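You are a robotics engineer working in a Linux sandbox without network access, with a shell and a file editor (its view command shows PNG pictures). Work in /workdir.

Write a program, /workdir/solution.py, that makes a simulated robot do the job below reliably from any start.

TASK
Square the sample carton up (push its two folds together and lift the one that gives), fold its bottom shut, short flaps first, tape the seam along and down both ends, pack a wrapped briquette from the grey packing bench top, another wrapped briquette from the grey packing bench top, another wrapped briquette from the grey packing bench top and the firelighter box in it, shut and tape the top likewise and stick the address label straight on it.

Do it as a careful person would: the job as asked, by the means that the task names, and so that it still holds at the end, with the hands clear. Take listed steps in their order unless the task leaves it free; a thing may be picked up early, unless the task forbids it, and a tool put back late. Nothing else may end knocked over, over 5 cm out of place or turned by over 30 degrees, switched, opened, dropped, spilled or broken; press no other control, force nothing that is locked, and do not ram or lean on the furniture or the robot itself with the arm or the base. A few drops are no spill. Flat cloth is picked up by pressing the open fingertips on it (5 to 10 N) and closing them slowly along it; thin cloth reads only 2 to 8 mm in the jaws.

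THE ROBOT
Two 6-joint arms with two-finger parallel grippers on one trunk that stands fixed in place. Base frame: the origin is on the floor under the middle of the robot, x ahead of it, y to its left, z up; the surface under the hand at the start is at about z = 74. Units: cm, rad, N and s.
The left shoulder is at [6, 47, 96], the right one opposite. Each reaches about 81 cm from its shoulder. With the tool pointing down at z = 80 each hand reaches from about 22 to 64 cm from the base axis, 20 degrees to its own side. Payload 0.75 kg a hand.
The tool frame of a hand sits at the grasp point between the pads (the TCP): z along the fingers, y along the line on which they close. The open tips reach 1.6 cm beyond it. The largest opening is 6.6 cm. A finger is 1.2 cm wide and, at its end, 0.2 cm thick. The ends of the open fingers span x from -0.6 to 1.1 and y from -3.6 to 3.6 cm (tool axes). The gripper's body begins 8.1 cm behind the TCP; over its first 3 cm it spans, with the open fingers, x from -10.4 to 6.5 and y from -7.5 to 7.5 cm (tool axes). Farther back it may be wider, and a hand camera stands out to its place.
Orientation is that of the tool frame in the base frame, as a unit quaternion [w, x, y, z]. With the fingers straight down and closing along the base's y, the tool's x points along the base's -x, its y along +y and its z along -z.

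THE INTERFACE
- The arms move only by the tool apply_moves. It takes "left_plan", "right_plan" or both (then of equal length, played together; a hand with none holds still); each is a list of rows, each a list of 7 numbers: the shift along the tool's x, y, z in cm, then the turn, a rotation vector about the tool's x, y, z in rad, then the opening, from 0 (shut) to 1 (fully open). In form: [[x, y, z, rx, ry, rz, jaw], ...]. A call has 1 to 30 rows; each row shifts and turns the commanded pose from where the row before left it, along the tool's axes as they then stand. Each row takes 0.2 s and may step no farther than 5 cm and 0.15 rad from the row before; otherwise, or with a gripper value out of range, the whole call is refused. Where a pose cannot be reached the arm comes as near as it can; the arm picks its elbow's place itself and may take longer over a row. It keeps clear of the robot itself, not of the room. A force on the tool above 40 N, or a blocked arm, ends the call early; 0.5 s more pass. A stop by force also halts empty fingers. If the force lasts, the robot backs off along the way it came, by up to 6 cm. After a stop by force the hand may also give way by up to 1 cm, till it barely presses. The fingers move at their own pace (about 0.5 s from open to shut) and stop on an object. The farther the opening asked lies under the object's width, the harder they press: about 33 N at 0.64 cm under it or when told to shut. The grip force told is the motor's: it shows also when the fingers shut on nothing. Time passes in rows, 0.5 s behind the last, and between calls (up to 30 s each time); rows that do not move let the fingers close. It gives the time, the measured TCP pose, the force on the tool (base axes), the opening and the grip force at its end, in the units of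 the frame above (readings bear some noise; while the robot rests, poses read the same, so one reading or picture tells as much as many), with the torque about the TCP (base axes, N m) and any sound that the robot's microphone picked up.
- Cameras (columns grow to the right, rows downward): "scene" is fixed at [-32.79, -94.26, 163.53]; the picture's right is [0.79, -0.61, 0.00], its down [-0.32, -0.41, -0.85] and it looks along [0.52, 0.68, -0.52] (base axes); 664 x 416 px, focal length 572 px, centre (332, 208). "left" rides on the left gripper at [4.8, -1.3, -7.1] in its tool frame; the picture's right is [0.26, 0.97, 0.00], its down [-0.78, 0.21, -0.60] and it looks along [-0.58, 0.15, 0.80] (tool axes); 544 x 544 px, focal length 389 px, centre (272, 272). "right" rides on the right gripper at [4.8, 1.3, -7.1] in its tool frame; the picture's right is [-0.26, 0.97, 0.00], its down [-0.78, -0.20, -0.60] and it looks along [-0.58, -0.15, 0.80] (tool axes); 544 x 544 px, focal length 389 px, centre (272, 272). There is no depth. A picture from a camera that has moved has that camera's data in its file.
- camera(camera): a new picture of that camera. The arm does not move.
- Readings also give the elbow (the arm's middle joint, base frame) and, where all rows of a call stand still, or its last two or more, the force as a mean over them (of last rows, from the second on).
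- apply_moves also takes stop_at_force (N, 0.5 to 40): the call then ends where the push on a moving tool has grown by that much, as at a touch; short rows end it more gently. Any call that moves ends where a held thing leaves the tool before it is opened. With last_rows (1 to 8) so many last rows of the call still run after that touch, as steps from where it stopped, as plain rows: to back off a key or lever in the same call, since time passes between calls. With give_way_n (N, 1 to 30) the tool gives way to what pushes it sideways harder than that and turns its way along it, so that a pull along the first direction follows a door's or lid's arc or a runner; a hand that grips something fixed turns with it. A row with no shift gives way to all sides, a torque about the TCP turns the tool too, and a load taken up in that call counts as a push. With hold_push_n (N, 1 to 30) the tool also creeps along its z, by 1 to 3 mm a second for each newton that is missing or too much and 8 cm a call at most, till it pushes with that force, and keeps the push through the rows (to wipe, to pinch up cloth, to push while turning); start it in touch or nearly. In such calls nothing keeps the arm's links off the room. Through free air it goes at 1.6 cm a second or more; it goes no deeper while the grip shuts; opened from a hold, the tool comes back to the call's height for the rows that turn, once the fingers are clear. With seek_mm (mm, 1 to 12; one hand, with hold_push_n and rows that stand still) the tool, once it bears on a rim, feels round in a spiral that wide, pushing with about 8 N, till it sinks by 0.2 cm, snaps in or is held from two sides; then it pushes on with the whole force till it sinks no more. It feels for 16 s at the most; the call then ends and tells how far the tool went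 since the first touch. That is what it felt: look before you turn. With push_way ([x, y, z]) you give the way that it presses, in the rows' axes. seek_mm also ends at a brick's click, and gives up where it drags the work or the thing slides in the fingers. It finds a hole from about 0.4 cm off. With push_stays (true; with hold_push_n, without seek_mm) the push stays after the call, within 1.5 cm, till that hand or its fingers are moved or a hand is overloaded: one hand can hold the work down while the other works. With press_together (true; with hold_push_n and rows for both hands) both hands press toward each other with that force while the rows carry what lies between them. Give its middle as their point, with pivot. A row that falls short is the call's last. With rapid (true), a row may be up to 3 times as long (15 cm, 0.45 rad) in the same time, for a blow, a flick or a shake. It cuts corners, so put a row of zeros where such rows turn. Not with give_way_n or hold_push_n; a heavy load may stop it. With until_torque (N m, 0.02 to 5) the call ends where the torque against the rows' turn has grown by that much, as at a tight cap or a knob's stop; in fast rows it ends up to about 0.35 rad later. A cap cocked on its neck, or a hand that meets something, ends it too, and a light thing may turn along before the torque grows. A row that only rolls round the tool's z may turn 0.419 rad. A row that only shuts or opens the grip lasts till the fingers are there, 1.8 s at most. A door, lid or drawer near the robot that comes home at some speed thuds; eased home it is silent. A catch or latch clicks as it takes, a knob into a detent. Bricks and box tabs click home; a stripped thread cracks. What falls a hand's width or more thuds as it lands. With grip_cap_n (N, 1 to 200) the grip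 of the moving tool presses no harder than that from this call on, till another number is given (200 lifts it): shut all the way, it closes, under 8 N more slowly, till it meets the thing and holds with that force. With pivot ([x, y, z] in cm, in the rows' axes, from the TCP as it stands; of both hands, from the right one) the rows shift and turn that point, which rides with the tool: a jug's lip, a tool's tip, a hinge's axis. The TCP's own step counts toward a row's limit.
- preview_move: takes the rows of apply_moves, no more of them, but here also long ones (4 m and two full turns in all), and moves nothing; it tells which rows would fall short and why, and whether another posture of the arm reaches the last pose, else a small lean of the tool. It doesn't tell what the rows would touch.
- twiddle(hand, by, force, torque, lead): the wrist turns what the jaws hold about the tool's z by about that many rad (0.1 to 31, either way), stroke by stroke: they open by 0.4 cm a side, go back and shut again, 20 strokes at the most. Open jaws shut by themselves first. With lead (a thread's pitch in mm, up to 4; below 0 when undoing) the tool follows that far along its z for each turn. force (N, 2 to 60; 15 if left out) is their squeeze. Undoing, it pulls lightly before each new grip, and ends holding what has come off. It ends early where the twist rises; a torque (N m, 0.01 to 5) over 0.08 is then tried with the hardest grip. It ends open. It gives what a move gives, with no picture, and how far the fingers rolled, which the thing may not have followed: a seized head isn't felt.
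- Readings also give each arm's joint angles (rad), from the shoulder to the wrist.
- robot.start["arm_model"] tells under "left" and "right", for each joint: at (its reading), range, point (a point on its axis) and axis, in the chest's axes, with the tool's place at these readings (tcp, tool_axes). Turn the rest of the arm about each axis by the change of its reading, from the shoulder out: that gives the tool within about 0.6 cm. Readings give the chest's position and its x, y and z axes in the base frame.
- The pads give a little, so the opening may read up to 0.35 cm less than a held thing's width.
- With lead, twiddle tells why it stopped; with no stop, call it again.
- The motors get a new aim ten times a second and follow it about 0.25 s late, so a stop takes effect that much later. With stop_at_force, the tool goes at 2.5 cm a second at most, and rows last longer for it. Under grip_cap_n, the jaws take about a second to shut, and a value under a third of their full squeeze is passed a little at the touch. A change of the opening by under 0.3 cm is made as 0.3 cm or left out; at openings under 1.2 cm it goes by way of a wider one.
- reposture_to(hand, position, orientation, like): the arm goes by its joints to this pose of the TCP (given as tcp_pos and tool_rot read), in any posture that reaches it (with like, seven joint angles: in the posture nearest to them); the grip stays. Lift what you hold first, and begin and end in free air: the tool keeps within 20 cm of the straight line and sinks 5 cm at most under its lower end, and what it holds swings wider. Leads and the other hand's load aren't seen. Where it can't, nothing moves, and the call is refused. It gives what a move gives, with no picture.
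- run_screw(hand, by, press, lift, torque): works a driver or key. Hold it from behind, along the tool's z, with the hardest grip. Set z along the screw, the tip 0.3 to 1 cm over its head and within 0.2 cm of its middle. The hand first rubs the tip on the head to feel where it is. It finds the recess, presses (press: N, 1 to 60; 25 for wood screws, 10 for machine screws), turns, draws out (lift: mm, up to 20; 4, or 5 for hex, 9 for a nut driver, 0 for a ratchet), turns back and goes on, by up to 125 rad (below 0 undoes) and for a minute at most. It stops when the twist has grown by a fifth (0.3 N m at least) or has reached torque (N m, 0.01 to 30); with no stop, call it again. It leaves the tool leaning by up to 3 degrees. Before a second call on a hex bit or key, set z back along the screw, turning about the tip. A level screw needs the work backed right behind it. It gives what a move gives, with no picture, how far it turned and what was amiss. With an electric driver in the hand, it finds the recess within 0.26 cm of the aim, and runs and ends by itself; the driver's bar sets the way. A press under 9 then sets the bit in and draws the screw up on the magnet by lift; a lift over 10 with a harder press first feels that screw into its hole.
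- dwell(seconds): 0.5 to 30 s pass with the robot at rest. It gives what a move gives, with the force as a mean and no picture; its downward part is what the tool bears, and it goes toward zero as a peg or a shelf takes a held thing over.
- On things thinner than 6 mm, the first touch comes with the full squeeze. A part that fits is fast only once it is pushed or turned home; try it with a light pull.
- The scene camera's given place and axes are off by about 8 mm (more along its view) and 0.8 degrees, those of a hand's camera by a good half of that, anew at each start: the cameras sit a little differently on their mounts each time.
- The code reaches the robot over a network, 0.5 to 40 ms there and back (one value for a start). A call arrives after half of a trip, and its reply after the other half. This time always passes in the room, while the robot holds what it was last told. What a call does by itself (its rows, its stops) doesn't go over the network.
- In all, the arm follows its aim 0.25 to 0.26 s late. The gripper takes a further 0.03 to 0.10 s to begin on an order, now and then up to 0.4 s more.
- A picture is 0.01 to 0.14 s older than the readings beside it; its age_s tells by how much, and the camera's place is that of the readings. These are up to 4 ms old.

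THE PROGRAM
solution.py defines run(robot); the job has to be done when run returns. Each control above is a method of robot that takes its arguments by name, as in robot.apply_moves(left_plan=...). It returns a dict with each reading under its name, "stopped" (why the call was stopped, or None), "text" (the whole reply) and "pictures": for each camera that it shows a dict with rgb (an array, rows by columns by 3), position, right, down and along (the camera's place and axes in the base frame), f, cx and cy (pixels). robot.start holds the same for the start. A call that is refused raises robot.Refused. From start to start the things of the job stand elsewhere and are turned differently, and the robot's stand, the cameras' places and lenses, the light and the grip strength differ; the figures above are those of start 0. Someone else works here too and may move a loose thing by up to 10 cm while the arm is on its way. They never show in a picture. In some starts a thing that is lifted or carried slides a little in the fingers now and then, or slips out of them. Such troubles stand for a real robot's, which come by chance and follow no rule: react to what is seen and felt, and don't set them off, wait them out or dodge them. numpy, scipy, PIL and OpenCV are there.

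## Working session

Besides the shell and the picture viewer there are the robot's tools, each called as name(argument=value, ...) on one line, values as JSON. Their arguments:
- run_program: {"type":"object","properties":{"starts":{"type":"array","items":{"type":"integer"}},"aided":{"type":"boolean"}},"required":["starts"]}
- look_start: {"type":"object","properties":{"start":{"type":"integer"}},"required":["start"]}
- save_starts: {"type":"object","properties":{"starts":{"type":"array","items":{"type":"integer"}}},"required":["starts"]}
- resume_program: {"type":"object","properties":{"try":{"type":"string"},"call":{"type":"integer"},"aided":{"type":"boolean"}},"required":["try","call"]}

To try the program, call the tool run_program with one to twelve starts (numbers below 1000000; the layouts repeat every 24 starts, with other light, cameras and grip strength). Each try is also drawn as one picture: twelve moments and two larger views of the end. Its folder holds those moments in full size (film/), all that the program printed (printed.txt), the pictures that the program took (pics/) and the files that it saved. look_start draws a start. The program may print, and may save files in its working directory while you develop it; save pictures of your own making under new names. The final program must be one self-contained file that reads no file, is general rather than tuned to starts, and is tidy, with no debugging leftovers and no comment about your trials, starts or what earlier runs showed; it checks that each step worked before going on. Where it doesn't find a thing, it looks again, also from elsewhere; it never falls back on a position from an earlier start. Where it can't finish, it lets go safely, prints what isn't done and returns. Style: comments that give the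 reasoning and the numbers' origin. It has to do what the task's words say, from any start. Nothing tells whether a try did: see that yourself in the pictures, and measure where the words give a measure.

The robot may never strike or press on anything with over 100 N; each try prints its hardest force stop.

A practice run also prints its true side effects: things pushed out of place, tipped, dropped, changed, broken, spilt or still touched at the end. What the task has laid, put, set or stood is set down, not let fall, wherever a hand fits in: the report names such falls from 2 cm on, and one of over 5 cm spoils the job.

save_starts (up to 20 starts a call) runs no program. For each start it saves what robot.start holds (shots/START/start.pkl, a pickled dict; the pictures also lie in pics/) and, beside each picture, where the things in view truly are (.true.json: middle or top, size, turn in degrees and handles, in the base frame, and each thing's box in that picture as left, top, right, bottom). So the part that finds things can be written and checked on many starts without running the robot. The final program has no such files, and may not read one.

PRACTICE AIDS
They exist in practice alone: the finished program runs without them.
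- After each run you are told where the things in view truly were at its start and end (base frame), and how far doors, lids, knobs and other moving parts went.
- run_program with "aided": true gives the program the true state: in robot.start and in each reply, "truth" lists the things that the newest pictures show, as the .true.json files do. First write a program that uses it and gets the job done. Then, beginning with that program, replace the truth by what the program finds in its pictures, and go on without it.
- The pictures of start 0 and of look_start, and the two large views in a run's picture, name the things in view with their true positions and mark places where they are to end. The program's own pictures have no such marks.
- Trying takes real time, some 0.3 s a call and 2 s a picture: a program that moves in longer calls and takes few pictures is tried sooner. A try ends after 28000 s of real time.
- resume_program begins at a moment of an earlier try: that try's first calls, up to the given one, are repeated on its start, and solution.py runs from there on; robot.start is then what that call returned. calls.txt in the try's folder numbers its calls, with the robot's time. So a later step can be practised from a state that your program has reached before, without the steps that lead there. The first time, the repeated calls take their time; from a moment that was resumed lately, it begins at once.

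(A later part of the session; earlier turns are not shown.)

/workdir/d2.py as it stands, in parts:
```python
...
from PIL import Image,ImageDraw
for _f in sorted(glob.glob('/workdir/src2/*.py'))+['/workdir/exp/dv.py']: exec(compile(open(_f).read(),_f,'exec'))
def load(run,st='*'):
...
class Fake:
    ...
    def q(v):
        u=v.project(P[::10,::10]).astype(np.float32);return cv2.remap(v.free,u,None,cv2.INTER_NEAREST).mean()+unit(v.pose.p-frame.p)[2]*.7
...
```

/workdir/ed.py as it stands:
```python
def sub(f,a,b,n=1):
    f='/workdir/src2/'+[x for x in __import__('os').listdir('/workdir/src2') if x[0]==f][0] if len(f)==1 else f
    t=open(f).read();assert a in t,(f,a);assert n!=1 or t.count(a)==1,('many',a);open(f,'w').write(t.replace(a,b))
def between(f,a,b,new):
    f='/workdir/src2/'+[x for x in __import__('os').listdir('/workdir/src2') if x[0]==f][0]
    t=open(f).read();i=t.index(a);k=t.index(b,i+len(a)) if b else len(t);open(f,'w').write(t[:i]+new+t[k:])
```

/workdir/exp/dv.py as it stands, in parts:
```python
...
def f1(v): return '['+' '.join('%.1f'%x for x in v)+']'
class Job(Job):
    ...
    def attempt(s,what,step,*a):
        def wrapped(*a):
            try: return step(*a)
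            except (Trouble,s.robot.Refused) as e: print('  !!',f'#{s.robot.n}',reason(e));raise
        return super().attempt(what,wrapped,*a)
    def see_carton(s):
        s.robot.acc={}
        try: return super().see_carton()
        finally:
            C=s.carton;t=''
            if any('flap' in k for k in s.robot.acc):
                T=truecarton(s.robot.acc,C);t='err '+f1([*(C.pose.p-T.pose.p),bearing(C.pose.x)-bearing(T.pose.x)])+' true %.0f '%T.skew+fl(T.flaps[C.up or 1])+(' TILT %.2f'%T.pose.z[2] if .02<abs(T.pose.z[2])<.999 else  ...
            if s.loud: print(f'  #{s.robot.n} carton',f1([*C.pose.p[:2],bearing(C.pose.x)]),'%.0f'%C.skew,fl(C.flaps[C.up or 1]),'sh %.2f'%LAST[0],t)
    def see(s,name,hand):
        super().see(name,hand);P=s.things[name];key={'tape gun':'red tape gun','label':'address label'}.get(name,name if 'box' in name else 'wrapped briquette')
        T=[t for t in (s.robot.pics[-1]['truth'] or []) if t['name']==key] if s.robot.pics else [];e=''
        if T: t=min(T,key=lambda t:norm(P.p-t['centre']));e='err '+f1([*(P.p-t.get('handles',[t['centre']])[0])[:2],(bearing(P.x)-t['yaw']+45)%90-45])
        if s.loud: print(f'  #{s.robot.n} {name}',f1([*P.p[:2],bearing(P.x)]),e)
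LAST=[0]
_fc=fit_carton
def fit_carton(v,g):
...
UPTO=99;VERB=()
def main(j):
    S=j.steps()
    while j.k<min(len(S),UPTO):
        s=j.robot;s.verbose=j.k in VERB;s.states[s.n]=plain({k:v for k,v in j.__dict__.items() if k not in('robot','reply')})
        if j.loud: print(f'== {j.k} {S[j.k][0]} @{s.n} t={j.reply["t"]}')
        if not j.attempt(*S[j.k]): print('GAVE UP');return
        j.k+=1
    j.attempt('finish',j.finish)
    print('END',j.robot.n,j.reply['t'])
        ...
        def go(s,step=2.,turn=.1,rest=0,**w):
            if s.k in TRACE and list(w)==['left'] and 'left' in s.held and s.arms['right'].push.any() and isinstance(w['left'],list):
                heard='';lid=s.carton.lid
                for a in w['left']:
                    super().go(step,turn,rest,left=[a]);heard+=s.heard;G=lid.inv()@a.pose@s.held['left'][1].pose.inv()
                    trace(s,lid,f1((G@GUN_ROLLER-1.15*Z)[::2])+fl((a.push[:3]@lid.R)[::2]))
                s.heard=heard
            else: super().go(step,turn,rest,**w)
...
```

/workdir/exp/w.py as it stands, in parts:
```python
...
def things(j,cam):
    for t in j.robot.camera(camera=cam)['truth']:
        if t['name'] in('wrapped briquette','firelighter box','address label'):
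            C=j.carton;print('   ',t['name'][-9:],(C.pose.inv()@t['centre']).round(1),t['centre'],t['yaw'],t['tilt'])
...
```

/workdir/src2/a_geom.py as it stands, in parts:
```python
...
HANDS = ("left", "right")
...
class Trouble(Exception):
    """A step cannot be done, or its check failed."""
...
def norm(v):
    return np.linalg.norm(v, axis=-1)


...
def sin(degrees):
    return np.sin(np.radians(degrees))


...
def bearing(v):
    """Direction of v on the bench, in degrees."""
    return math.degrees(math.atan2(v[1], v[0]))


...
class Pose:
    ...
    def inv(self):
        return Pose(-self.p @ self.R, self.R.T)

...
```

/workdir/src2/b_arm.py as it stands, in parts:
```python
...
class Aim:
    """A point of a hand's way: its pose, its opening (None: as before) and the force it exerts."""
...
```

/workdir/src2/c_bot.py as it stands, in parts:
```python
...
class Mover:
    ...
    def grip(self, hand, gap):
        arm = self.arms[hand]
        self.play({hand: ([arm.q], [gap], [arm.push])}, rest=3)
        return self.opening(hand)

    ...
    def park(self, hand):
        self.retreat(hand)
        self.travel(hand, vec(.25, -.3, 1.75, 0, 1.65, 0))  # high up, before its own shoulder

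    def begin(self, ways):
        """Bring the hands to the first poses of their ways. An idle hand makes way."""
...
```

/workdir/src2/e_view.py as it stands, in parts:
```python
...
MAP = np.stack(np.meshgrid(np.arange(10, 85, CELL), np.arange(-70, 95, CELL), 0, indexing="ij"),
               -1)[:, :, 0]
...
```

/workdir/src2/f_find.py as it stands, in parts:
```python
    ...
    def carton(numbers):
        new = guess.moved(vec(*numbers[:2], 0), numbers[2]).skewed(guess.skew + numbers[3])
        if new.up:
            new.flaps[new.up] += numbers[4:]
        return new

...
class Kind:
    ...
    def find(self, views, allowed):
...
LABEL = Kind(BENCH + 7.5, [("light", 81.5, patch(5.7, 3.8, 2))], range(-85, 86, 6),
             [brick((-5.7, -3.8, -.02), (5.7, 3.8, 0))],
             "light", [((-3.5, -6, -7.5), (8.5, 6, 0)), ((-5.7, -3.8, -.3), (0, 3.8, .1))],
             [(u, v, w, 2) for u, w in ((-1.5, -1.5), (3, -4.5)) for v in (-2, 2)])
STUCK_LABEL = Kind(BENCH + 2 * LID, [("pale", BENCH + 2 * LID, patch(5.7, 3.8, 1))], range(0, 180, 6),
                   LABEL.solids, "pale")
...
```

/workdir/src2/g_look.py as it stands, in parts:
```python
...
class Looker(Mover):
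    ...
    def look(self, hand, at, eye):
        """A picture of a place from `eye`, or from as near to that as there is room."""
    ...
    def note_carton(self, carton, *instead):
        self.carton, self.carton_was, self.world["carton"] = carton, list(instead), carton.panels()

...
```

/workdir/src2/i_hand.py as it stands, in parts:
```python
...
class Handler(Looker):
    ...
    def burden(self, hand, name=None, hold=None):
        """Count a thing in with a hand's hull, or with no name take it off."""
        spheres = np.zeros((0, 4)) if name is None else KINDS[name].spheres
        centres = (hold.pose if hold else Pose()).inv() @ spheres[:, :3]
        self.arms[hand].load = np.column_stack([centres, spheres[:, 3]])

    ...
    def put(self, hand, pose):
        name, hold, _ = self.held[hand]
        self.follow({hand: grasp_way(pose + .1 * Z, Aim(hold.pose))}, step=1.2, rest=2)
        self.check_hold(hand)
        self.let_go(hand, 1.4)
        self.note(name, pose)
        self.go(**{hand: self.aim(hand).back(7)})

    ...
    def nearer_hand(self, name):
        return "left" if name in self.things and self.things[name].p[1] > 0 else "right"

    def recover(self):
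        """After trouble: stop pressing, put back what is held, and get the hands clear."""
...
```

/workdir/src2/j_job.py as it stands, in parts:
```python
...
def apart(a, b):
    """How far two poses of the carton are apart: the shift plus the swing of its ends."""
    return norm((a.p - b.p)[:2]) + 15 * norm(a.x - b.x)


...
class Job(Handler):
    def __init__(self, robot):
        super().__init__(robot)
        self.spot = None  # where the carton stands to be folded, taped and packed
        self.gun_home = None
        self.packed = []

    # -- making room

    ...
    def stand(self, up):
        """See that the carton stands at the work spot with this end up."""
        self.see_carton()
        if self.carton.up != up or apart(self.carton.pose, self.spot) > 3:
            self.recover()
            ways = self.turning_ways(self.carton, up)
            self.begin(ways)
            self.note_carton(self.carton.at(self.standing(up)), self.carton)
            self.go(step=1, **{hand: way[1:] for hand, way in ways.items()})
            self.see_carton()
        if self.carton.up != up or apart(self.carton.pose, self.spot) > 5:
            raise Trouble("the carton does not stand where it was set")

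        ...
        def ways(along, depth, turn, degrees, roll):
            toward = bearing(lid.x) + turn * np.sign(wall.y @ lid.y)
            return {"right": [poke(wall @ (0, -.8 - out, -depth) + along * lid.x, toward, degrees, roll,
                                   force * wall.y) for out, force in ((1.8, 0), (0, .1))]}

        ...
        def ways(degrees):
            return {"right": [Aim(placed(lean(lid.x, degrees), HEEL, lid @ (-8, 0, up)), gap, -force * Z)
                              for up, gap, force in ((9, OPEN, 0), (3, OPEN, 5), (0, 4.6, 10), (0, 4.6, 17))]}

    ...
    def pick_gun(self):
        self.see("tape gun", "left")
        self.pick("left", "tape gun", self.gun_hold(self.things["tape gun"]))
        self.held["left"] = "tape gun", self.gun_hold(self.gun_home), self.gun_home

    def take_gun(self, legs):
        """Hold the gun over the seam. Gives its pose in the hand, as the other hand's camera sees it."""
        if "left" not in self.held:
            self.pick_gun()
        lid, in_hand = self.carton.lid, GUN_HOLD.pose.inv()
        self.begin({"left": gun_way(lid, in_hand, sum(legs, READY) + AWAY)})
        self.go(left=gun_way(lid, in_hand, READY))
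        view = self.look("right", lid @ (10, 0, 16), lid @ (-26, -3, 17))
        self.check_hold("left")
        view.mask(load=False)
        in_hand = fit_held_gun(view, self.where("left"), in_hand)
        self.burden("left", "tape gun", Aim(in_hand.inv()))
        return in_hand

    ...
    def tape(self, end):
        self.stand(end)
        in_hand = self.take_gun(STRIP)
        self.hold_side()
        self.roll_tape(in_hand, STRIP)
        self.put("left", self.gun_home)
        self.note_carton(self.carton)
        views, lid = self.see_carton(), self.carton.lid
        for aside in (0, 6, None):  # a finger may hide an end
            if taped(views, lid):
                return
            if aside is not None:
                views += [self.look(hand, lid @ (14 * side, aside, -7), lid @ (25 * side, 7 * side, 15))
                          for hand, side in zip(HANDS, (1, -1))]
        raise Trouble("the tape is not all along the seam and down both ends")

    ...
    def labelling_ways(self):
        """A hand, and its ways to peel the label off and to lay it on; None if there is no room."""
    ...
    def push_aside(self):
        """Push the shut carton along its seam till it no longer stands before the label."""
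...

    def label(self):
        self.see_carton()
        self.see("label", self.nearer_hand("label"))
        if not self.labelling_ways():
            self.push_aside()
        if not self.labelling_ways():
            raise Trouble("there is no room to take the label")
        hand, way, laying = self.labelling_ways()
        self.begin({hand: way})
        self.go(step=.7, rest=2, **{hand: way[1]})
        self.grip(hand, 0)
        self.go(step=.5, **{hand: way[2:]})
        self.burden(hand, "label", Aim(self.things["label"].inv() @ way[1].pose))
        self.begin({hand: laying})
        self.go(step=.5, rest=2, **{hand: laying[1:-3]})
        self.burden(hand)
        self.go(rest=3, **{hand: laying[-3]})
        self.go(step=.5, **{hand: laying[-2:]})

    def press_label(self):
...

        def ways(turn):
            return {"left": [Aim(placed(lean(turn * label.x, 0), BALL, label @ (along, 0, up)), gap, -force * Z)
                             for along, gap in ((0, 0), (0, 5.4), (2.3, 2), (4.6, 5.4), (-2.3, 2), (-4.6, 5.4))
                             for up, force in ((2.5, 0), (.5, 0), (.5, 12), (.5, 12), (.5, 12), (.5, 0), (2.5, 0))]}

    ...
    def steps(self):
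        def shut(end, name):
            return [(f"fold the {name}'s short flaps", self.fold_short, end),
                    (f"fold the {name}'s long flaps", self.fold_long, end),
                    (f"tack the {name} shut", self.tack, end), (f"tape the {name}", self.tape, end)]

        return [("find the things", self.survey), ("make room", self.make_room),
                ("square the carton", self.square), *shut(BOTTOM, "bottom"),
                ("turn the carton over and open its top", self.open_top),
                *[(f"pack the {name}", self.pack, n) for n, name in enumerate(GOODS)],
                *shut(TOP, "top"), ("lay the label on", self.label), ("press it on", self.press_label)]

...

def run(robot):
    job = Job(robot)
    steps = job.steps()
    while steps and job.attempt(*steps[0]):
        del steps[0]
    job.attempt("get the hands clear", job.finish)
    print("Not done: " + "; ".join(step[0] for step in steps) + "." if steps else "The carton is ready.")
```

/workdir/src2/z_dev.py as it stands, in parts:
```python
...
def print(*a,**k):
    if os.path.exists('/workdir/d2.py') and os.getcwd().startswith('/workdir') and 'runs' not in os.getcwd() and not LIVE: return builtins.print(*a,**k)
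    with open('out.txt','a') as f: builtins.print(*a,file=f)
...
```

```bash
cd /workdir && python3 - <<'E'
from ed import *
sub('j','''    def take_gun(self, legs):''','''    def return_gun(self):
        """See that the gun lies at its own place, even if it has slipped on the way."""
        for _ in range(3):
            if "left" in self.held:
                self.put("left", self.gun_home)
            self.see("tape gun", "left")
            if apart(self.things["tape gun"], self.gun_home) < 3.5:
                return
            self.pick_gun()
        raise Trouble("the tape gun does not come to lie at its place")

    def take_gun(self, legs):''')
sub('j','''        self.put("left", self.gun_home)
        self.note_carton(self.carton)
''','''        self.attempt("put the tape gun back", self.return_gun)
''')
between('j','    def label(self):','        def ways(turn):','''    def peel_label(self):
        self.see("label", self.nearer_hand("label"))
        if not self.labelling_ways():
            self.push_aside()
        if not self.labelling_ways():
            raise Trouble("there is no room to take the label")
        hand, way, laying = self.labelling_ways()
        self.begin({hand: way})
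        self.go(step=.7, rest=2, **{hand: way[1]})
        self.grip(hand, 0)
        self.burden(hand, "label", Aim(self.things["label"].inv() @ way[1].pose))
        self.laying = hand, laying
        self.go(step=.5, **{hand: way[2:]})

    def lay_label(self):
        hand, way = self.laying
        self.begin({hand: way})
        self.go(step=.5, rest=2, **{hand: way[1:-3]})
        self.burden(hand)
        self.laying = None
        self.go(rest=3, **{hand: way[-3]})
        self.go(step=.5, **{hand: way[-2:]})

    def stuck_label(self):
        """The label's pose on the carton, or None if it is not there."""
        lid, views = self.carton.lid, []
        for eye in ((0, 8, 25), (8, 3, 31)):
            views.append(self.look("left", lid.p, lid @ eye))
            label = STUCK_LABEL.find(views, norm((MAP - lid.p)[..., :2]) < 8)
            if label:
                return label
        return None

    def label(self):
        self.see_carton()
        if not self.laying and not self.stuck_label():
            self.peel_label()
        if self.laying:
            self.lay_label()
        label = self.stuck_label()
        if not label:
            raise Trouble("the label is not to be seen on the carton")
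        self.press_on(label)

    def check_label(self):
        self.see_carton()
        label = self.stuck_label()
        if not label or abs(label.x @ self.carton.lid.y) > sin(8):
            raise Trouble("the label does not lie straight on the carton")

    def press_on(self, label):
''')
sub('j','("lay the label on", self.label), ("press it on", self.press_label)]','("stick the label on", self.label),\n                ("have it straight", self.check_label)]')
sub('j','''        self.packed = []
''','''        self.packed = []
        self.laying = None  # while a hand has the label: that hand, and its way onto the carton
''')
sub('j','''        self.recover()
        for hand in HANDS:
            self.park(hand)
''','''        self.recover()
        for hand in HANDS:
            self.park(hand)
''')
between('j','def run(robot):',None,'''def run(robot):
    job = Job(robot)
    steps = job.steps()
    while steps and job.attempt(*steps[0]):
        del steps[0]
    tidying = [("put the tape gun back", job.return_gun)] if job.gun_home else []
    tidying.append(("get the hands clear", job.finish))
    steps += [step for step in tidying if not job.attempt(*step)]
    if steps:
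        print("Not done: " + "; ".join(step[0] for step in steps) + ".")
    else:
        print("The carton is packed, taped and labelled.")
''')
sub('/workdir/exp/dv.py',"""        if not j.attempt(*S[j.k]): print('GAVE UP');return
        j.k+=1
    j.attempt('finish',j.finish)""","""        if not j.attempt(*S[j.k]): print('GAVE UP');break
        j.k+=1
    if j.gun_home and UPTO>50: j.attempt('gun',j.return_gun)
    j.attempt('finish',j.finish)""")
sub('/workdir/exp/dv.py',"LAST=[0]\n","""    def stuck_label(s):
        r=super().stuck_label()
        if r: q=s.carton.lid.inv()@r;print(f'  #{s.robot.n} LABEL',f1([*q.p[:2],(bearing(q.x)+90)%180-90]))
        return r
LAST=[0]
""")
E
sed -i 's/|LOST"/|LOST|LABEL"/' tr; cat sim.py; cat src2/a_geom.py | head -30
```

```text
# ideal-robot, ideal-perception dry run of the plans: sim.py START...
exec(open('/workdir/d2.py').read())
import os,time
def world(st):
    f=f'/workdir/tmp/w{st}.pkl'
    if not os.path.exists(f):
        V,T,B,F,x=calviews(62,st);r=Fake();r.start=load(62,st)['log'][-1][2];j=Job(r);j.arms={v.arm.hand:v.arm for v in V}
        j.note_carton(flat_carton(*x));j.front,j.usable,fx=find_room(V);j.world.update(fx)
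        for n in KINDS: j.note(n,KINDS[n].find(V,j.free_cells(n)))
        pickle.dump((r.start,plain({k:v for k,v in j.__dict__.items() if k not in('robot','reply')})),open(f,'wb'))
    return pickle.load(open(f,'rb'))
class R:
    class Refused(Exception): pass
    n=0;states={}
    def any(s,**kw):
        o=dict(s.start);o['stopped']=None;s.n+=1
        for h,a in j.arms.items():
            o[h+'_joint angles']=np.insert(a.q,2,0);o[h+'_finger_gap']=KINDS[j.held[h][0]].width if h in j.held else a.gap
            for row in kw.get(h+'_plan',[]): assert np.linalg.norm(row[:3])<=5 and np.linalg.norm(row[3:6])<=.15 and 0<=row[6]<=1,row
        return o
    apply_moves=dwell=reposture_to=any
class Ideal(Job):
    def shoot(s,hand): return type("V",(),dict(mask=lambda *a,**k:0,leave_out_right_of=lambda *a:0))()
    def see(s,name,hand): p=s.things[name].p;s.look(hand,p,p+27*Z+8*unit(s.arms[hand].shoulder-p))
    def see_carton(s): return Looker.see_carton(s)
    def attempt(s,what,step,*a):
        t=time.time()
        try: step(*a)
        except Trouble as e: print('FAIL',what,e,reason(e));return False
        if time.time()-t>8: print('   slow',what,round(time.time()-t))
        return True
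    def drag(s,g): a=s.carton.pose;super().drag(g);b=s.carton.pose;print('   drag',fl([*a.p[:2],bearing(a.x)]),fl([*b.p[:2],bearing(b.x)]))
    def shift(s,n,*a): p=s.things[n].p;super().shift(n,*a);P=s.things[n];print('   shift',n[:5],fl(p[:2]),fl([*P.p[:2],bearing(P.x)]))
    def choose_spot(s): super().choose_spot();print('   spot',f1([*s.spot.p[:2],bearing(s.spot.x)]))
swing_flaps=lambda v,g:g;fit_carton=lambda v,g:(g,1);fit_held_gun=lambda v,t,g:g;taped=lambda *a:True
Kind.refine=lambda s,v,p,d:(flat(p,d,s.z),1)
STUCK_LABEL.find=lambda *a:j.carton.lid@flat((0,3),0,0)
ALLWHY=int(os.environ.get('W',0));Ideal.loud=int(os.environ.get('L',0));UPTO=int(os.environ.get('U',99))
for st in sys.argv[1:]:
    print('#### start',st);r=R();r.start,S=world(int(st));j=Ideal(r);j.__dict__.update(unplain(S));j.k=1;main(j)
import contextlib
import copy
import functools
import itertools
import math
import re

import cv2
import numpy as np
from scipy.interpolate import interp1d
from scipy.ndimage import gaussian_filter1d, minimum_filter1d
from scipy.spatial.transform import Rotation

# ----------------------------------------------------------------------------------------------
# Geometry. Lengths are in cm; angles are in rad unless a function says degrees.
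# ----------------------------------------------------------------------------------------------

X, Y, Z = np.eye(3)
HANDS = ("left", "right")
OTHER = {"left": "right", "right": "left"}
BENCH = 74.0  # height of the bench top, from the task


class Trouble(Exception):
    """A step cannot be done, or its check failed."""


def vec(*values):
    return np.array(values, float)
```

```bash
cd /workdir && python3 - <<'E'
from ed import *
sub('j','''                self.put("left", self.gun_home)
            self.see(''','''                self.put("left", self.held["left"][2])
            self.see(''')
sub('j','if not self.laying and not self.stuck_label():','if not (self.laying or self.label_taken and self.stuck_label()):')
sub('j','        self.laying = hand, laying\n','        self.laying, self.label_taken = (hand, laying), True\n')
sub('j','''        self.laying = None  # while''','''        self.label_taken = False
        self.laying = None  # while''')
E
./m; (bash simall | grep -E "####|FAIL|END|NO ROOM|Error" | paste -sd' ' | sed 's/####/\n/g') 2>&1 | cut -c1-200 | paste -sd';'
```

```text
; start 24 END 564 134.7 ; start 25 END 546 135.8 ; start 26 END 544 136.8 ; start 27 END 550 125.5 ; start 28 END 536 131.8 ; start 53 END 538 122.7 ; start 30 END 545 141.3 ; start 31 END 552 114.9 ; start 56 END 549 124.9 ; start 33 END 532 136.6 ; start 58 END 548 137.0 ; start 59 END 533 125.9 ; start 60 END 559 117.2 ; start 61 END 541 145.7 ; start 39 END 536 127.0 ; start 64 END 546 117.4 ; start 65 END 549 129.4 ; start 67 END 538 130.9 ; start 44 END 551 140.3 ; start 69 END 553 122.7 ; start 70 END 540 127.8 ; start 71 END 546 124.5
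```

run_program(starts=[96,103,105,108,117,110,97,99,100,101,116,104], aided=true)

```text
start 96: the program ran to its end; ended at 1843 s after 756 calls; force stops 0; side effects: none; picture: runs/081_start96/film.png
truly, at the start (base frame, cm): sample carton middle [37.6, 44.9, 74.2], turned -61.0 degrees; wrapped briquette middle [32.6, -2.4, 75.9], turned -4.0 degrees; sample carton inside top [33.7, 42.7, 81.8], turned -61.0 degrees; wrapped briquette middle [33.3, 13.9, 75.9], turned -12.0 degrees; wrapped briquette middle [37.5, 5.4, 75.9], turned -2.0 degrees; firelighter box middle [48.7, -9.0, 75.5], turned 163.0 degrees; address label middle [54.8, 13.0, 81.5], turned -128.0 degrees; sample carton front bottom flap middle [29.9, 40.6, 74.2], turned to 0.0 degrees (shut 90.0, open 0.0); sample carton left bottom flap middle [28.5, 43.8, 74.8], turned to 0.0 degrees (shut 90.0, open 0.0); sample carton left wall middle [35.9, 47.9, 74.8], turned to 2.0 degrees (shut 90.0, open 0.0); sample carton back bottom flap middle [37.1, 27.4, 75.1], turned to 0.0 degrees (shut 90.0, open 0.0); sample carton back wall middle [44.9, 31.8, 75.1], turned to 178.0 degrees (shut 90.0, open 0.0); sample carton right bottom flap middle [39.2, 24.6, 74.4], turned to -0.0 degrees (shut 90.0, open 0.0); sample carton front top flap middle [45.4, 49.2, 74.2], turned to 0.0 degrees (shut 90.0, open 0.0); sample carton left top flap middle [43.4, 52.1, 74.8], turned to 0.0 degrees (shut 90.0, open 0.0); sample carton back top flap middle [52.7, 36.1, 75.1], turned to 0.0 degrees (shut 90.0, open 0.0)
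truly, at the end (base frame, cm): address label middle [36.8, 37.5, 84.5], turned -27.0 degrees; sample carton back top flap middle [36.5, 37.9, 84.3], turned to 90.1 degrees (shut 90.0, open 0.0); sample carton left top flap middle [43.3, 42.7, 83.9], turned to 89.9 degrees (shut 90.0, open 0.0); sample carton front top flap middle [43.4, 34.4, 84.3], turned to 90.2 degrees (shut 90.0, open 0.0); sample carton right top flap middle [36.5, 29.6, 83.9], turned to 89.9 degrees (shut 90.0, open 0.0); sample carton back wall middle [33.1, 39.6, 79.2], turned to 90.4 degrees (shut 90.0, open 0.0); sample carton left wall middle [45.0, 46.1, 79.2], turned to 89.6 degrees (shut 90.0, open 0.0); grate middle [49.0, -33.2, 74.8], turned 0.0 degrees; ash pan middle [49.7, -48.0, 75.8], turned -90.0 degrees; narrow clay tile middle [61.9, -35.5, 79.0], turned -90.0 degrees
truly, parts that move: sample carton front bottom flap turns from 90 (shut) to 0 (open) degrees: 0 at the start, -0.3 to 90.9 on the way, 90 at the end; sample carton left bottom flap turns from 90 (shut) to 0 (open) degrees: 0 at the start, 0 to 172 on the way, 89.7 at the end; sample carton left wall turns from 90 (shut) to 0 (open) degrees: 2 at the start, 2 to 135 on the way, 89.6 at the end; sample carton back bottom flap turns from 90 (shut) to 0 (open) degrees: 0 at the start, -0.1 to 90.9 on the way, 90 at the end; sample carton back wall turns from 90 (shut) to 0 (open) degrees: 178 at the start, 45 to 178 on the way, 90.4 at the end; sample carton right bottom flap turns from 90 (shut) to 0 (open) degrees: -0 at the start, -0 to 172 on the way, 89.7 at the end; sample carton front top flap turns from 90 (shut) to 0 (open) degrees: 0 at the start, -77.1 to 90.3 on the way, 90.2 at the end; sample carton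 left top flap turns from 90 (shut) to 0 (open) degrees: 0 at the start, 0 to 137.9 on the way, 89.9 at the end

start 103: the program ran to its end; ended at 1803 s after 761 calls; force stops 0; side effects: none; picture: runs/081_start103/film.png
truly, at the start (base frame, cm): sample carton middle [52.1, 40.1, 74.2], turned -73.0 degrees; wrapped briquette middle [33.7, 16.0, 75.9], turned -38.0 degrees; sample carton inside top [47.8, 38.8, 81.8], turned -73.0 degrees; wrapped briquette middle [34.0, 6.7, 75.9], turned 5.0 degrees; wrapped briquette middle [41.8, -4.4, 75.9], turned -4.0 degrees; firelighter box middle [40.1, -15.7, 75.5], turned 70.0 degrees; address label middle [55.2, 7.3, 81.5], turned -76.0 degrees; ash pan middle [49.7, -48.0, 75.8], turned -90.0 degrees; stove frame middle [60.3, -66.0, 81.5], turned -90.0 degrees; sample carton left bottom flap middle [42.9, 41.0, 74.8], turned to 0.0 degrees (shut 90.0, open 0.0); sample carton front bottom flap middle [43.6, 37.5, 74.2], turned to 0.0 degrees (shut 90.0, open 0.0); sample carton left wall middle [51.1, 43.4, 74.8], turned to 2.0 degrees (shut 90.0, open 0.0); grate middle [49.0, -33.2, 74.8], turned 0.0 degrees; sample carton left top flap middle [59.2, 45.8, 74.8], turned to 0.0 degrees (shut 90.0, open 0.0); narrow clay tile middle [61.9, -35.5, 79.0], turned -90.0 degrees; sample carton front top flap middle [60.6, 42.6, 74.2], turned to 0.0 degrees (shut 90.0, open 0.0)
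truly, at the end (base frame, cm): address label middle [32.4, 22.4, 84.5], turned -21.0 degrees; sample carton back top flap middle [31.3, 23.3, 84.3], turned to 90.1 degrees (shut 90.0, open 0.0); sample carton front top flap middle [38.5, 20.5, 84.3], turned to 90.2 degrees (shut 90.0, open 0.0); grate middle [49.0, -33.2, 74.8], turned 0.0 degrees; ash pan middle [49.7, -48.0, 75.8], turned -90.0 degrees; narrow clay tile middle [61.9, -35.5, 79.0], turned -90.0 degrees
truly, parts that move: sample carton left bottom flap turns from 90 (shut) to 0 (open) degrees: 0 at the start, 0 to 172 on the way, 89.7 at the end; sample carton front bottom flap turns from 90 (shut) to 0 (open) degrees: 0 at the start, -1.5 to 90.6 on the way, 90 at the end; sample carton left wall turns from 90 (shut) to 0 (open) degrees: 2 at the start, 2 to 135 on the way, 90.2 at the end; sample carton left top flap turns from 90 (shut) to 0 (open) degrees: 0 at the start, 0 to 134.2 on the way, 89.9 at the end; sample carton front top flap turns from 90 (shut) to 0 (open) degrees: 0 at the start, -78.4 to 90.3 on the way, 90.2 at the end; sample carton back bottom flap turns from 90 (shut) to 0 (open) degrees: 0 at the start, -1.5 to 90.5 on the way, 90 at the end; sample carton back wall turns from 90 (shut) to 0 (open) degrees: 178 at the start, 45 to 178 on the way, 89.8 at the end; sample carton right bottom flap turns from 90 (shut) to 0 (open) degrees: -0 at the start, -0 to 172 on the way, 89.7 at the end

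start 105: the program ran to its end; ended at 336 s after 157 calls; force stops 0; side effects: none; picture: runs/081_start105/film.png
truly, at the start (base frame, cm): wrapped briquette middle [28.2, -12.6, 75.9], turned 0.0 degrees; sample carton inside top [22.6, 30.9, 81.8], turned -71.0 degrees; wrapped briquette middle [28.1, -23.2, 75.9], turned 48.0 degrees; wrapped briquette middle [34.5, 1.2, 75.9], turned -118.0 degrees; firelighter box middle [53.9, -10.3, 75.5], turned 106.0 degrees; address label middle [45.7, 3.7, 81.5], turned -70.0 degrees; sample carton front top flap middle [35.2, 35.2, 74.2], turned to 0.0 degrees (shut 90.0, open 0.0); sample carton left top flap middle [33.7, 38.4, 74.8], turned to 0.0 degrees (shut 90.0, open 0.0); sample carton back top flap middle [40.1, 21.1, 75.1], turned to 0.0 degrees (shut 90.0, open 0.0); sample carton right top flap middle [40.9, 17.6, 74.4], turned to -0.0 degrees (shut 90.0, open 0.0); sample carton left wall middle [25.6, 35.6, 74.8], turned to 2.0 degrees (shut 90.0, open 0.0); carton leaflet middle [69.6, 38.6, 87.3], turned -93.0 degrees; sample carton back wall middle [31.7, 18.2, 75.1], turned to 178.0 degrees (shut 90.0, open 0.0); label feeder middle [48.2, 4.6, 77.7], turned -70.0 degrees; sample carton right wall middle [32.9, 14.8, 74.4], turned to 2.0 degrees (shut 90.0, open 0.0); sample carton left bottom flap middle [17.6, 32.8, 74.8], turned to 0.0 degrees (shut 90.0, open 0.0)
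truly, at the end (base frame, cm): sample carton middle [34.1, 38.3, 74.2], turned -102.0 degrees; wrapped briquette middle [35.4, -1.5, 75.9], turned -179.0 degrees; sample carton inside top [29.8, 39.3, 81.8], turned -102.0 degrees; wrapped briquette middle [28.1, -23.2, 75.9], turned 48.0 degrees; firelighter box middle [53.9, -10.3, 75.5], turned 106.0 degrees; address label middle [45.7, 3.7, 81.5], turned -70.0 degrees; wrapped briquette middle [28.2, -12.6, 75.9], turned 0.0 degrees; sample carton left wall middle [34.9, 41.8, 74.8], turned to 2.0 degrees (shut 90.0, open 0.0); sample carton left bottom flap middle [26.5, 43.5, 74.8], turned to 0.0 degrees (shut 90.0, open 0.0); grate middle [39.0, -43.2, 74.8], turned 0.0 degrees; sample carton front bottom flap middle [25.4, 40.2, 74.2], turned to 0.0 degrees (shut 90.0, open 0.0); sample carton left top flap middle [43.2, 40.0, 74.8], turned to 0.0 degrees (shut 90.0, open 0.0); narrow clay tile middle [51.9, -45.5, 79.0], turned -90.0 degrees; sample carton front top flap middle [42.8, 36.5, 74.2], turned to 0.1 degrees (shut 90.0, open 0.0); sample carton back wall middle [31.0, 23.7, 75.1], turned to 178.0 degrees (shut 90.0, open 0.0); narrow clay tile middle [55.3, -45.5, 79.0], turned -90.0 degrees
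truly, parts that move: sample carton front top flap turns from 90 (shut) to 0 (open) degrees: 0 at the start, 0 to 0.1 on the way, 0.1 at the end; sample carton left top flap turns from 90 (shut) to 0 (open) degrees: 0 at the start, 0 to 0 on the way, 0 at the end; sample carton back top flap turns from 90 (shut) to 0 (open) degrees: 0 at the start, 0 to 0 on the way, 0 at the end; sample carton right top flap turns from 90 (shut) to 0 (open) degrees: -0 at the start, -0 to 0.1 on the way, 0.1 at the end; sample carton left wall turns from 90 (shut) to 0 (open) degrees: 2 at the start, 2 to 2 on the way, 2 at the end; sample carton back wall turns from 90 (shut) to 0 (open) degrees: 178 at the start, 178 to 178 on the way, 178 at the end; sample carton right wall turns from 90 (shut) to 0 (open) degrees: 2 at the start, 2 to 2 on the way, 2 at the end; sample carton left bottom flap turns from 90 (shut) to 0 (open) degrees: 0 at the start, 0 to 0 on the way, 0 at the end

start 108: the program ran to its end; ended at 300 s after 152 calls; force stops 1, the hardest at 40 N; side effects: none; picture: runs/081_start108/film.png
truly, at the start (base frame, cm): wrapped briquette middle [28.6, -13.0, 75.9], turned -9.0 degrees; sample carton inside top [38.0, 28.6, 81.8], turned -127.0 degrees; wrapped briquette middle [25.6, -3.2, 75.9], turned 18.0 degrees; wrapped briquette middle [29.3, -25.1, 75.9], turned -16.0 degrees; firelighter box middle [49.8, -21.2, 75.5], turned -63.0 degrees; address label middle [42.5, -7.9, 81.5], turned -74.0 degrees; label feeder middle [45.0, -7.2, 77.7], turned -74.0 degrees; sample carton back wall middle [32.6, 13.9, 75.1], turned to 178.0 degrees (shut 90.0, open 0.0); sample carton back top flap middle [39.7, 8.6, 75.1],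 turned to 0.0 degrees (shut 90.0, open 0.0); sample carton right wall middle [30.5, 11.1, 74.4], turned to 2.0 degrees (shut 90.0, open 0.0); sample carton back bottom flap middle [25.5, 19.2, 75.1], turned to 0.0 degrees (shut 90.0, open 0.0); sample carton left wall middle [43.7, 28.7, 74.8], turned to 2.0 degrees (shut 90.0, open 0.0); sample carton front top flap middle [48.7, 20.6, 74.2], turned to 0.0 degrees (shut 90.0, open 0.0); sample carton right top flap middle [37.3, 6.0, 74.4], turned to -0.0 degrees (shut 90.0, open 0.0); sample carton left top flap middle [50.5, 23.6, 74.8], turned to 0.0 degrees (shut 90.0, open 0.0); sample carton front bottom flap middle [34.5, 31.2, 74.2], turned to 0.0 degrees (shut 90.0, open 0.0)
truly, at the end (base frame, cm): sample carton middle [38.3, 24.1, 76.5], turned -102.0 degrees; wrapped briquette middle [39.5, -22.5, 75.9], turned -60.0 degrees; sample carton inside top [33.7, 26.2, 83.8], turned -102.0 degrees; wrapped briquette middle [28.6, -13.0, 75.9], turned -9.0 degrees; wrapped briquette middle [29.3, -25.1, 75.9], turned -16.0 degrees; firelighter box middle [49.8, -21.2, 75.5], turned -63.0 degrees; address label middle [42.5, -7.9, 81.5], turned -74.0 degrees; sample carton left bottom flap middle [30.6, 29.2, 76.1], turned to -1.2 degrees (shut 90.0, open 0.0); sample carton left wall middle [39.0, 27.6, 76.6], turned to 2.0 degrees (shut 90.0, open 0.0); red tape gun middle [39.8, 51.5, 76.9], turned 22.0 degrees; sample carton front bottom flap middle [29.6, 25.8, 76.0], turned to 1.4 degrees (shut 90.0, open 0.0); grate middle [39.0, -53.2, 74.8], turned 0.0 degrees; sample carton left top flap middle [47.3, 25.9, 77.2], turned to 0.3 degrees (shut 90.0, open 0.0); narrow clay tile middle [51.9, -55.5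, 79.0], turned -90.0 degrees; sample carton front top flap middle [47.0, 22.4, 77.1], turned to 0.1 degrees (shut 90.0, open 0.0); narrow clay tile middle [55.3, -55.5, 79.0], turned -90.0 degrees
truly, parts that move: sample carton back wall turns from 90 (shut) to 0 (open) degrees: 178 at the start, 178 to 178 on the way, 178 at the end; sample carton back top flap turns from 90 (shut) to 0 (open) degrees: 0 at the start, -1.4 to 0.5 on the way, -1.4 at the end; sample carton right wall turns from 90 (shut) to 0 (open) degrees: 2 at the start, 2 to 2 on the way, 2 at the end; sample carton back bottom flap turns from 90 (shut) to 0 (open) degrees: 0 at the start, -0.3 to 0 on the way, -0.3 at the end; sample carton left wall turns from 90 (shut) to 0 (open) degrees: 2 at the start, 2 to 2 on the way, 2 at the end; sample carton front top flap turns from 90 (shut) to 0 (open) degrees: 0 at the start, 0 to 0.1 on the way, 0.1 at the end; sample carton right top flap turns from 90 (shut) to 0 (open) degrees: -0 at the start, -0.1 to 1.8 on the way, 1.7 at the end; sample carton left top flap turns from 90 (shut) to 0 (open) degrees: 0 at the start, 0 to 0.4 on the way, 0.3 at the end

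start 117: the program ran to its end; ended at 1332 s after 666 calls; force stops 1, the hardest at 49 N; side effects: none; picture: runs/081_start117/film.png
truly, at the start (base frame, cm): sample carton middle [38.2, 44.7, 74.2], turned -95.0 degrees; wrapped briquette middle [34.2, 14.8, 75.9], turned 20.0 degrees; sample carton inside top [33.8, 45.1, 81.8], turned -95.0 degrees; wrapped briquette middle [39.9, 5.9, 75.9], turned -11.0 degrees; wrapped briquette middle [40.5, -13.9, 75.9], turned -13.0 degrees; firelighter box middle [48.7, -3.4, 75.5], turned -15.0 degrees; address label middle [57.1, 12.7, 81.5], turned -100.0 degrees; ash pan middle [49.8, -48.0, 75.8], turned -90.0 degrees; sample carton left bottom flap middle [30.0, 48.9, 74.8], turned to 0.0 degrees (shut 90.0, open 0.0); sample carton left wall middle [38.5, 48.2, 74.8], turned to 2.0 degrees (shut 90.0, open 0.0); sample carton front bottom flap middle [29.4, 45.4, 74.2], turned to 0.0 degrees (shut 90.0, open 0.0); stove frame middle [60.3, -66.0, 81.5], turned -90.0 degrees; sample carton left top flap middle [47.0, 47.6, 74.8], turned to 0.0 degrees (shut 90.0, open 0.0); sample carton front top flap middle [47.1, 44.0, 74.2], turned to 0.0 degrees (shut 90.0, open 0.0); grate middle [49.0, -33.2, 74.8], turned 0.0 degrees; sample carton back bottom flap middle [28.2, 30.5, 75.1], turned to 0.0 degrees (shut 90.0, open 0.0)
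truly, at the end (base frame, cm): sample carton middle [42.1, 18.4, 79.2], turned -114.0 degrees; wrapped briquette middle [36.7, 24.4, 76.6], turned -24.0 degrees; address label middle [57.1, 12.7, 81.5], turned -100.0 degrees; sample carton left top flap middle [39.4, 31.4, 87.7], turned to 0.0 degrees (shut 90.0, open 0.0); sample carton back top flap middle [27.8, 24.0, 88.1], turned to 0.6 degrees (shut 90.0, open 0.0); sample carton left wall middle [39.4, 31.4, 79.2], turned to 87.5 degrees (shut 90.0, open 0.0); sample carton front top flap middle [44.4, 17.4, 87.2], turned to -40.9 degrees (shut 90.0, open 0.0); sample carton back wall middle [27.8, 24.0, 79.2], turned to 92.5 degrees (shut 90.0, open 0.0); sample carton right top flap middle [30.4, 10.9, 87.7], turned to -1.4 degrees (shut 90.0, open 0.0); sample carton left bottom flap middle [38.0, 27.9, 74.5], turned to 89.8 degrees (shut 90.0, open 0.0); grate middle [49.0, -33.2, 74.8], turned 0.0 degrees; ash pan middle [49.8, -48.0, 75.8], turned -90.0 degrees; sample carton right wall middle [30.4, 11.0, 79.2], turned to 87.5 degrees (shut 90.0, open 0.0); narrow clay tile middle [61.9, -35.5, 79.0], turned -90.0 degrees
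truly, parts that move: sample carton left bottom flap turns from 90 (shut) to 0 (open) degrees: 0 at the start, 0 to 172 on the way, 89.8 at the end; sample carton left wall turns from 90 (shut) to 0 (open) degrees: 2 at the start, 2 to 135 on the way, 87.5 at the end; sample carton front bottom flap turns from 90 (shut) to 0 (open) degrees: 0 at the start, -0.7 to 90.6 on the way, 90.1 at the end; sample carton left top flap turns from 90 (shut) to 0 (open) degrees: 0 at the start, 0 to 0 on the way, 0 at the end; sample carton front top flap turns from 90 (shut) to 0 (open) degrees: 0 at the start, -74.6 to 2.5 on the way, -40.9 at the end; sample carton back bottom flap turns from 90 (shut) to 0 (open) degrees: 0 at the start, -0.2 to 90.5 on the way, 90.1 at the end; sample carton back wall turns from 90 (shut) to 0 (open) degrees: 178 at the start, 45 to 178 on the way, 92.5 at the end; sample carton back top flap turns from 90 (shut) to 0 (open) degrees: 0 at the start, -1.2 to 3.1 on the way, 0.6 at the end

start 110: the program ran to its end; ended at 1739 s after 727 calls; force stops 0; side effects: none; picture: runs/081_start110/film.png
truly, at the start (base frame, cm): wrapped briquette middle [27.0, -6.5, 75.9], turned 0.0 degrees; sample carton inside top [30.0, 26.5, 81.8], turned -90.0 degrees; wrapped briquette middle [27.0, -13.9, 75.9], turned 2.0 degrees; wrapped briquette middle [27.0, -21.3, 75.9], turned 4.0 degrees; firelighter box middle [48.0, -29.2, 75.5], turned -64.0 degrees; address label middle [44.5, -9.5, 81.5], turned -90.0 degrees; sample carton back wall middle [34.5, 11.5, 75.1], turned to 178.0 degrees (shut 90.0, open 0.0); sample carton back top flap middle [43.4, 11.5, 75.1], turned to 0.0 degrees (shut 90.0, open 0.0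); sample carton right wall middle [34.5, 8.0, 74.4], turned to 2.0 degrees (shut 90.0, open 0.0); sample carton front top flap middle [43.4, 26.5, 74.2], turned to 0.0 degrees (shut 90.0, open 0.0); sample carton right top flap middle [43.0, 8.0, 74.4], turned to -0.0 degrees (shut 90.0, open 0.0); sample carton left wall middle [34.5, 30.0, 74.8], turned to 2.0 degrees (shut 90.0, open 0.0); sample carton left top flap middle [43.0, 30.0, 74.8], turned to 0.0 degrees (shut 90.0, open 0.0); label feeder middle [47.1, -9.5, 77.7], turned -90.0 degrees; sample carton back bottom flap middle [25.6, 11.5, 75.1], turned to 0.0 degrees (shut 90.0, open 0.0); sample carton front bottom flap middle [25.6, 26.5, 74.2], turned to 0.0 degrees (shut 90.0, open 0.0)
truly, at the end (base frame, cm): address label middle [34.0, 20.6, 84.5], turned -27.0 degrees; sample carton back top flap middle [32.8, 21.3, 84.3], turned to 90.1 degrees (shut 90.0, open 0.0); sample carton front top flap middle [39.8, 17.9, 84.3], turned to 90.2 degrees (shut 90.0, open 0.0); sample carton back wall middle [29.4, 23.0, 79.2], turned to 90.6 degrees (shut 90.0, open 0.0); red tape gun middle [36.1, 51.8, 76.9], turned 13.0 degrees; sample carton right top flap middle [33.0, 13.0, 83.9], turned to 89.9 degrees (shut 90.0, open 0.0); grate middle [39.0, -53.2, 74.8], turned 0.0 degrees; narrow clay tile middle [51.9, -55.5, 79.0], turned -90.0 degrees; narrow clay tile middle [55.3, -55.5, 79.0], turned -90.0 degrees; wide clay tile middle [58.7, -55.5, 79.0], turned -90.0 degrees; sample carton right wall middle [31.2, 9.6, 79.2], turned to 89.4 degrees (shut 90.0, open 0.0)
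truly, parts that move: sample carton back wall turns from 90 (shut) to 0 (open) degrees: 178 at the start, 45 to 178 on the way, 90.6 at the end; sample carton back top flap turns from 90 (shut) to 0 (open) degrees: 0 at the start, -1.9 to 90.3 on the way, 90.1 at the end; sample carton right wall turns from 90 (shut) to 0 (open) degrees: 2 at the start, 2 to 135 on the way, 89.4 at the end; sample carton front top flap turns from 90 (shut) to 0 (open) degrees: 0 at the start, -77.2 to 90.3 on the way, 90.2 at the end; sample carton right top flap turns from 90 (shut) to 0 (open) degrees: -0 at the start, -0.2 to 138.7 on the way, 89.9 at the end; sample carton left wall turns from 90 (shut) to 0 (open) degrees: 2 at the start, 2 to 135 on the way, 89.4 at the end; sample carton left top flap turns from 90 (shut) to 0 (open) degrees: 0 at the start, 0 to 136.7 on the way, 89.9 at the end; sample carton back bottom flap turns from 90 (shut) to 0 (open) degrees: 0 at the start, -1.5 to 90.6 on the way, 90 at the end

start 97: the program ran to its end; ended at 1694 s after 729 calls; force stops 0; side effects: none; picture: runs/081_start97/film.png
truly, at the start (base frame, cm): wrapped briquette middle [33.4, -3.9, 75.9], turned 9.0 degrees; sample carton inside top [35.1, 31.1, 81.8], turned -129.0 degrees; wrapped briquette middle [26.4, -24.0, 75.9], turned -24.0 degrees; wrapped briquette middle [28.3, -13.4, 75.9], turned 15.0 degrees; firelighter box middle [46.8, -29.1, 75.5], turned -163.0 degrees; address label middle [46.7, -6.7, 81.5], turned -77.0 degrees; sample carton back wall middle [29.2, 16.6, 75.1], turned to 178.0 degrees (shut 90.0, open 0.0); sample carton back top flap middle [36.1, 11.1, 75.1], turned to 0.0 degrees (shut 90.0, open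 0.0); sample carton left wall middle [40.7, 31.1, 74.8], turned to 2.0 degrees (shut 90.0, open 0.0); sample carton front top flap middle [45.5, 22.8, 74.2], turned to 0.0 degrees (shut 90.0, open 0.0); sample carton left top flap middle [47.4, 25.8, 74.8], turned to 0.0 degrees (shut 90.0, open 0.0); sample carton back bottom flap middle [22.2, 22.2, 75.1], turned to 0.0 degrees (shut 90.0, open 0.0); sample carton right top flap middle [33.6, 8.6, 74.4], turned to -0.0 degrees (shut 90.0, open 0.0); sample carton front bottom flap middle [31.6, 33.9, 74.2], turned to 0.0 degrees (shut 90.0, open 0.0); sample carton left bottom flap middle [34.1, 36.4, 74.8], turned to 0.0 degrees (shut 90.0, open 0.0); label feeder middle [49.2, -6.1, 77.7], turned -77.0 degrees
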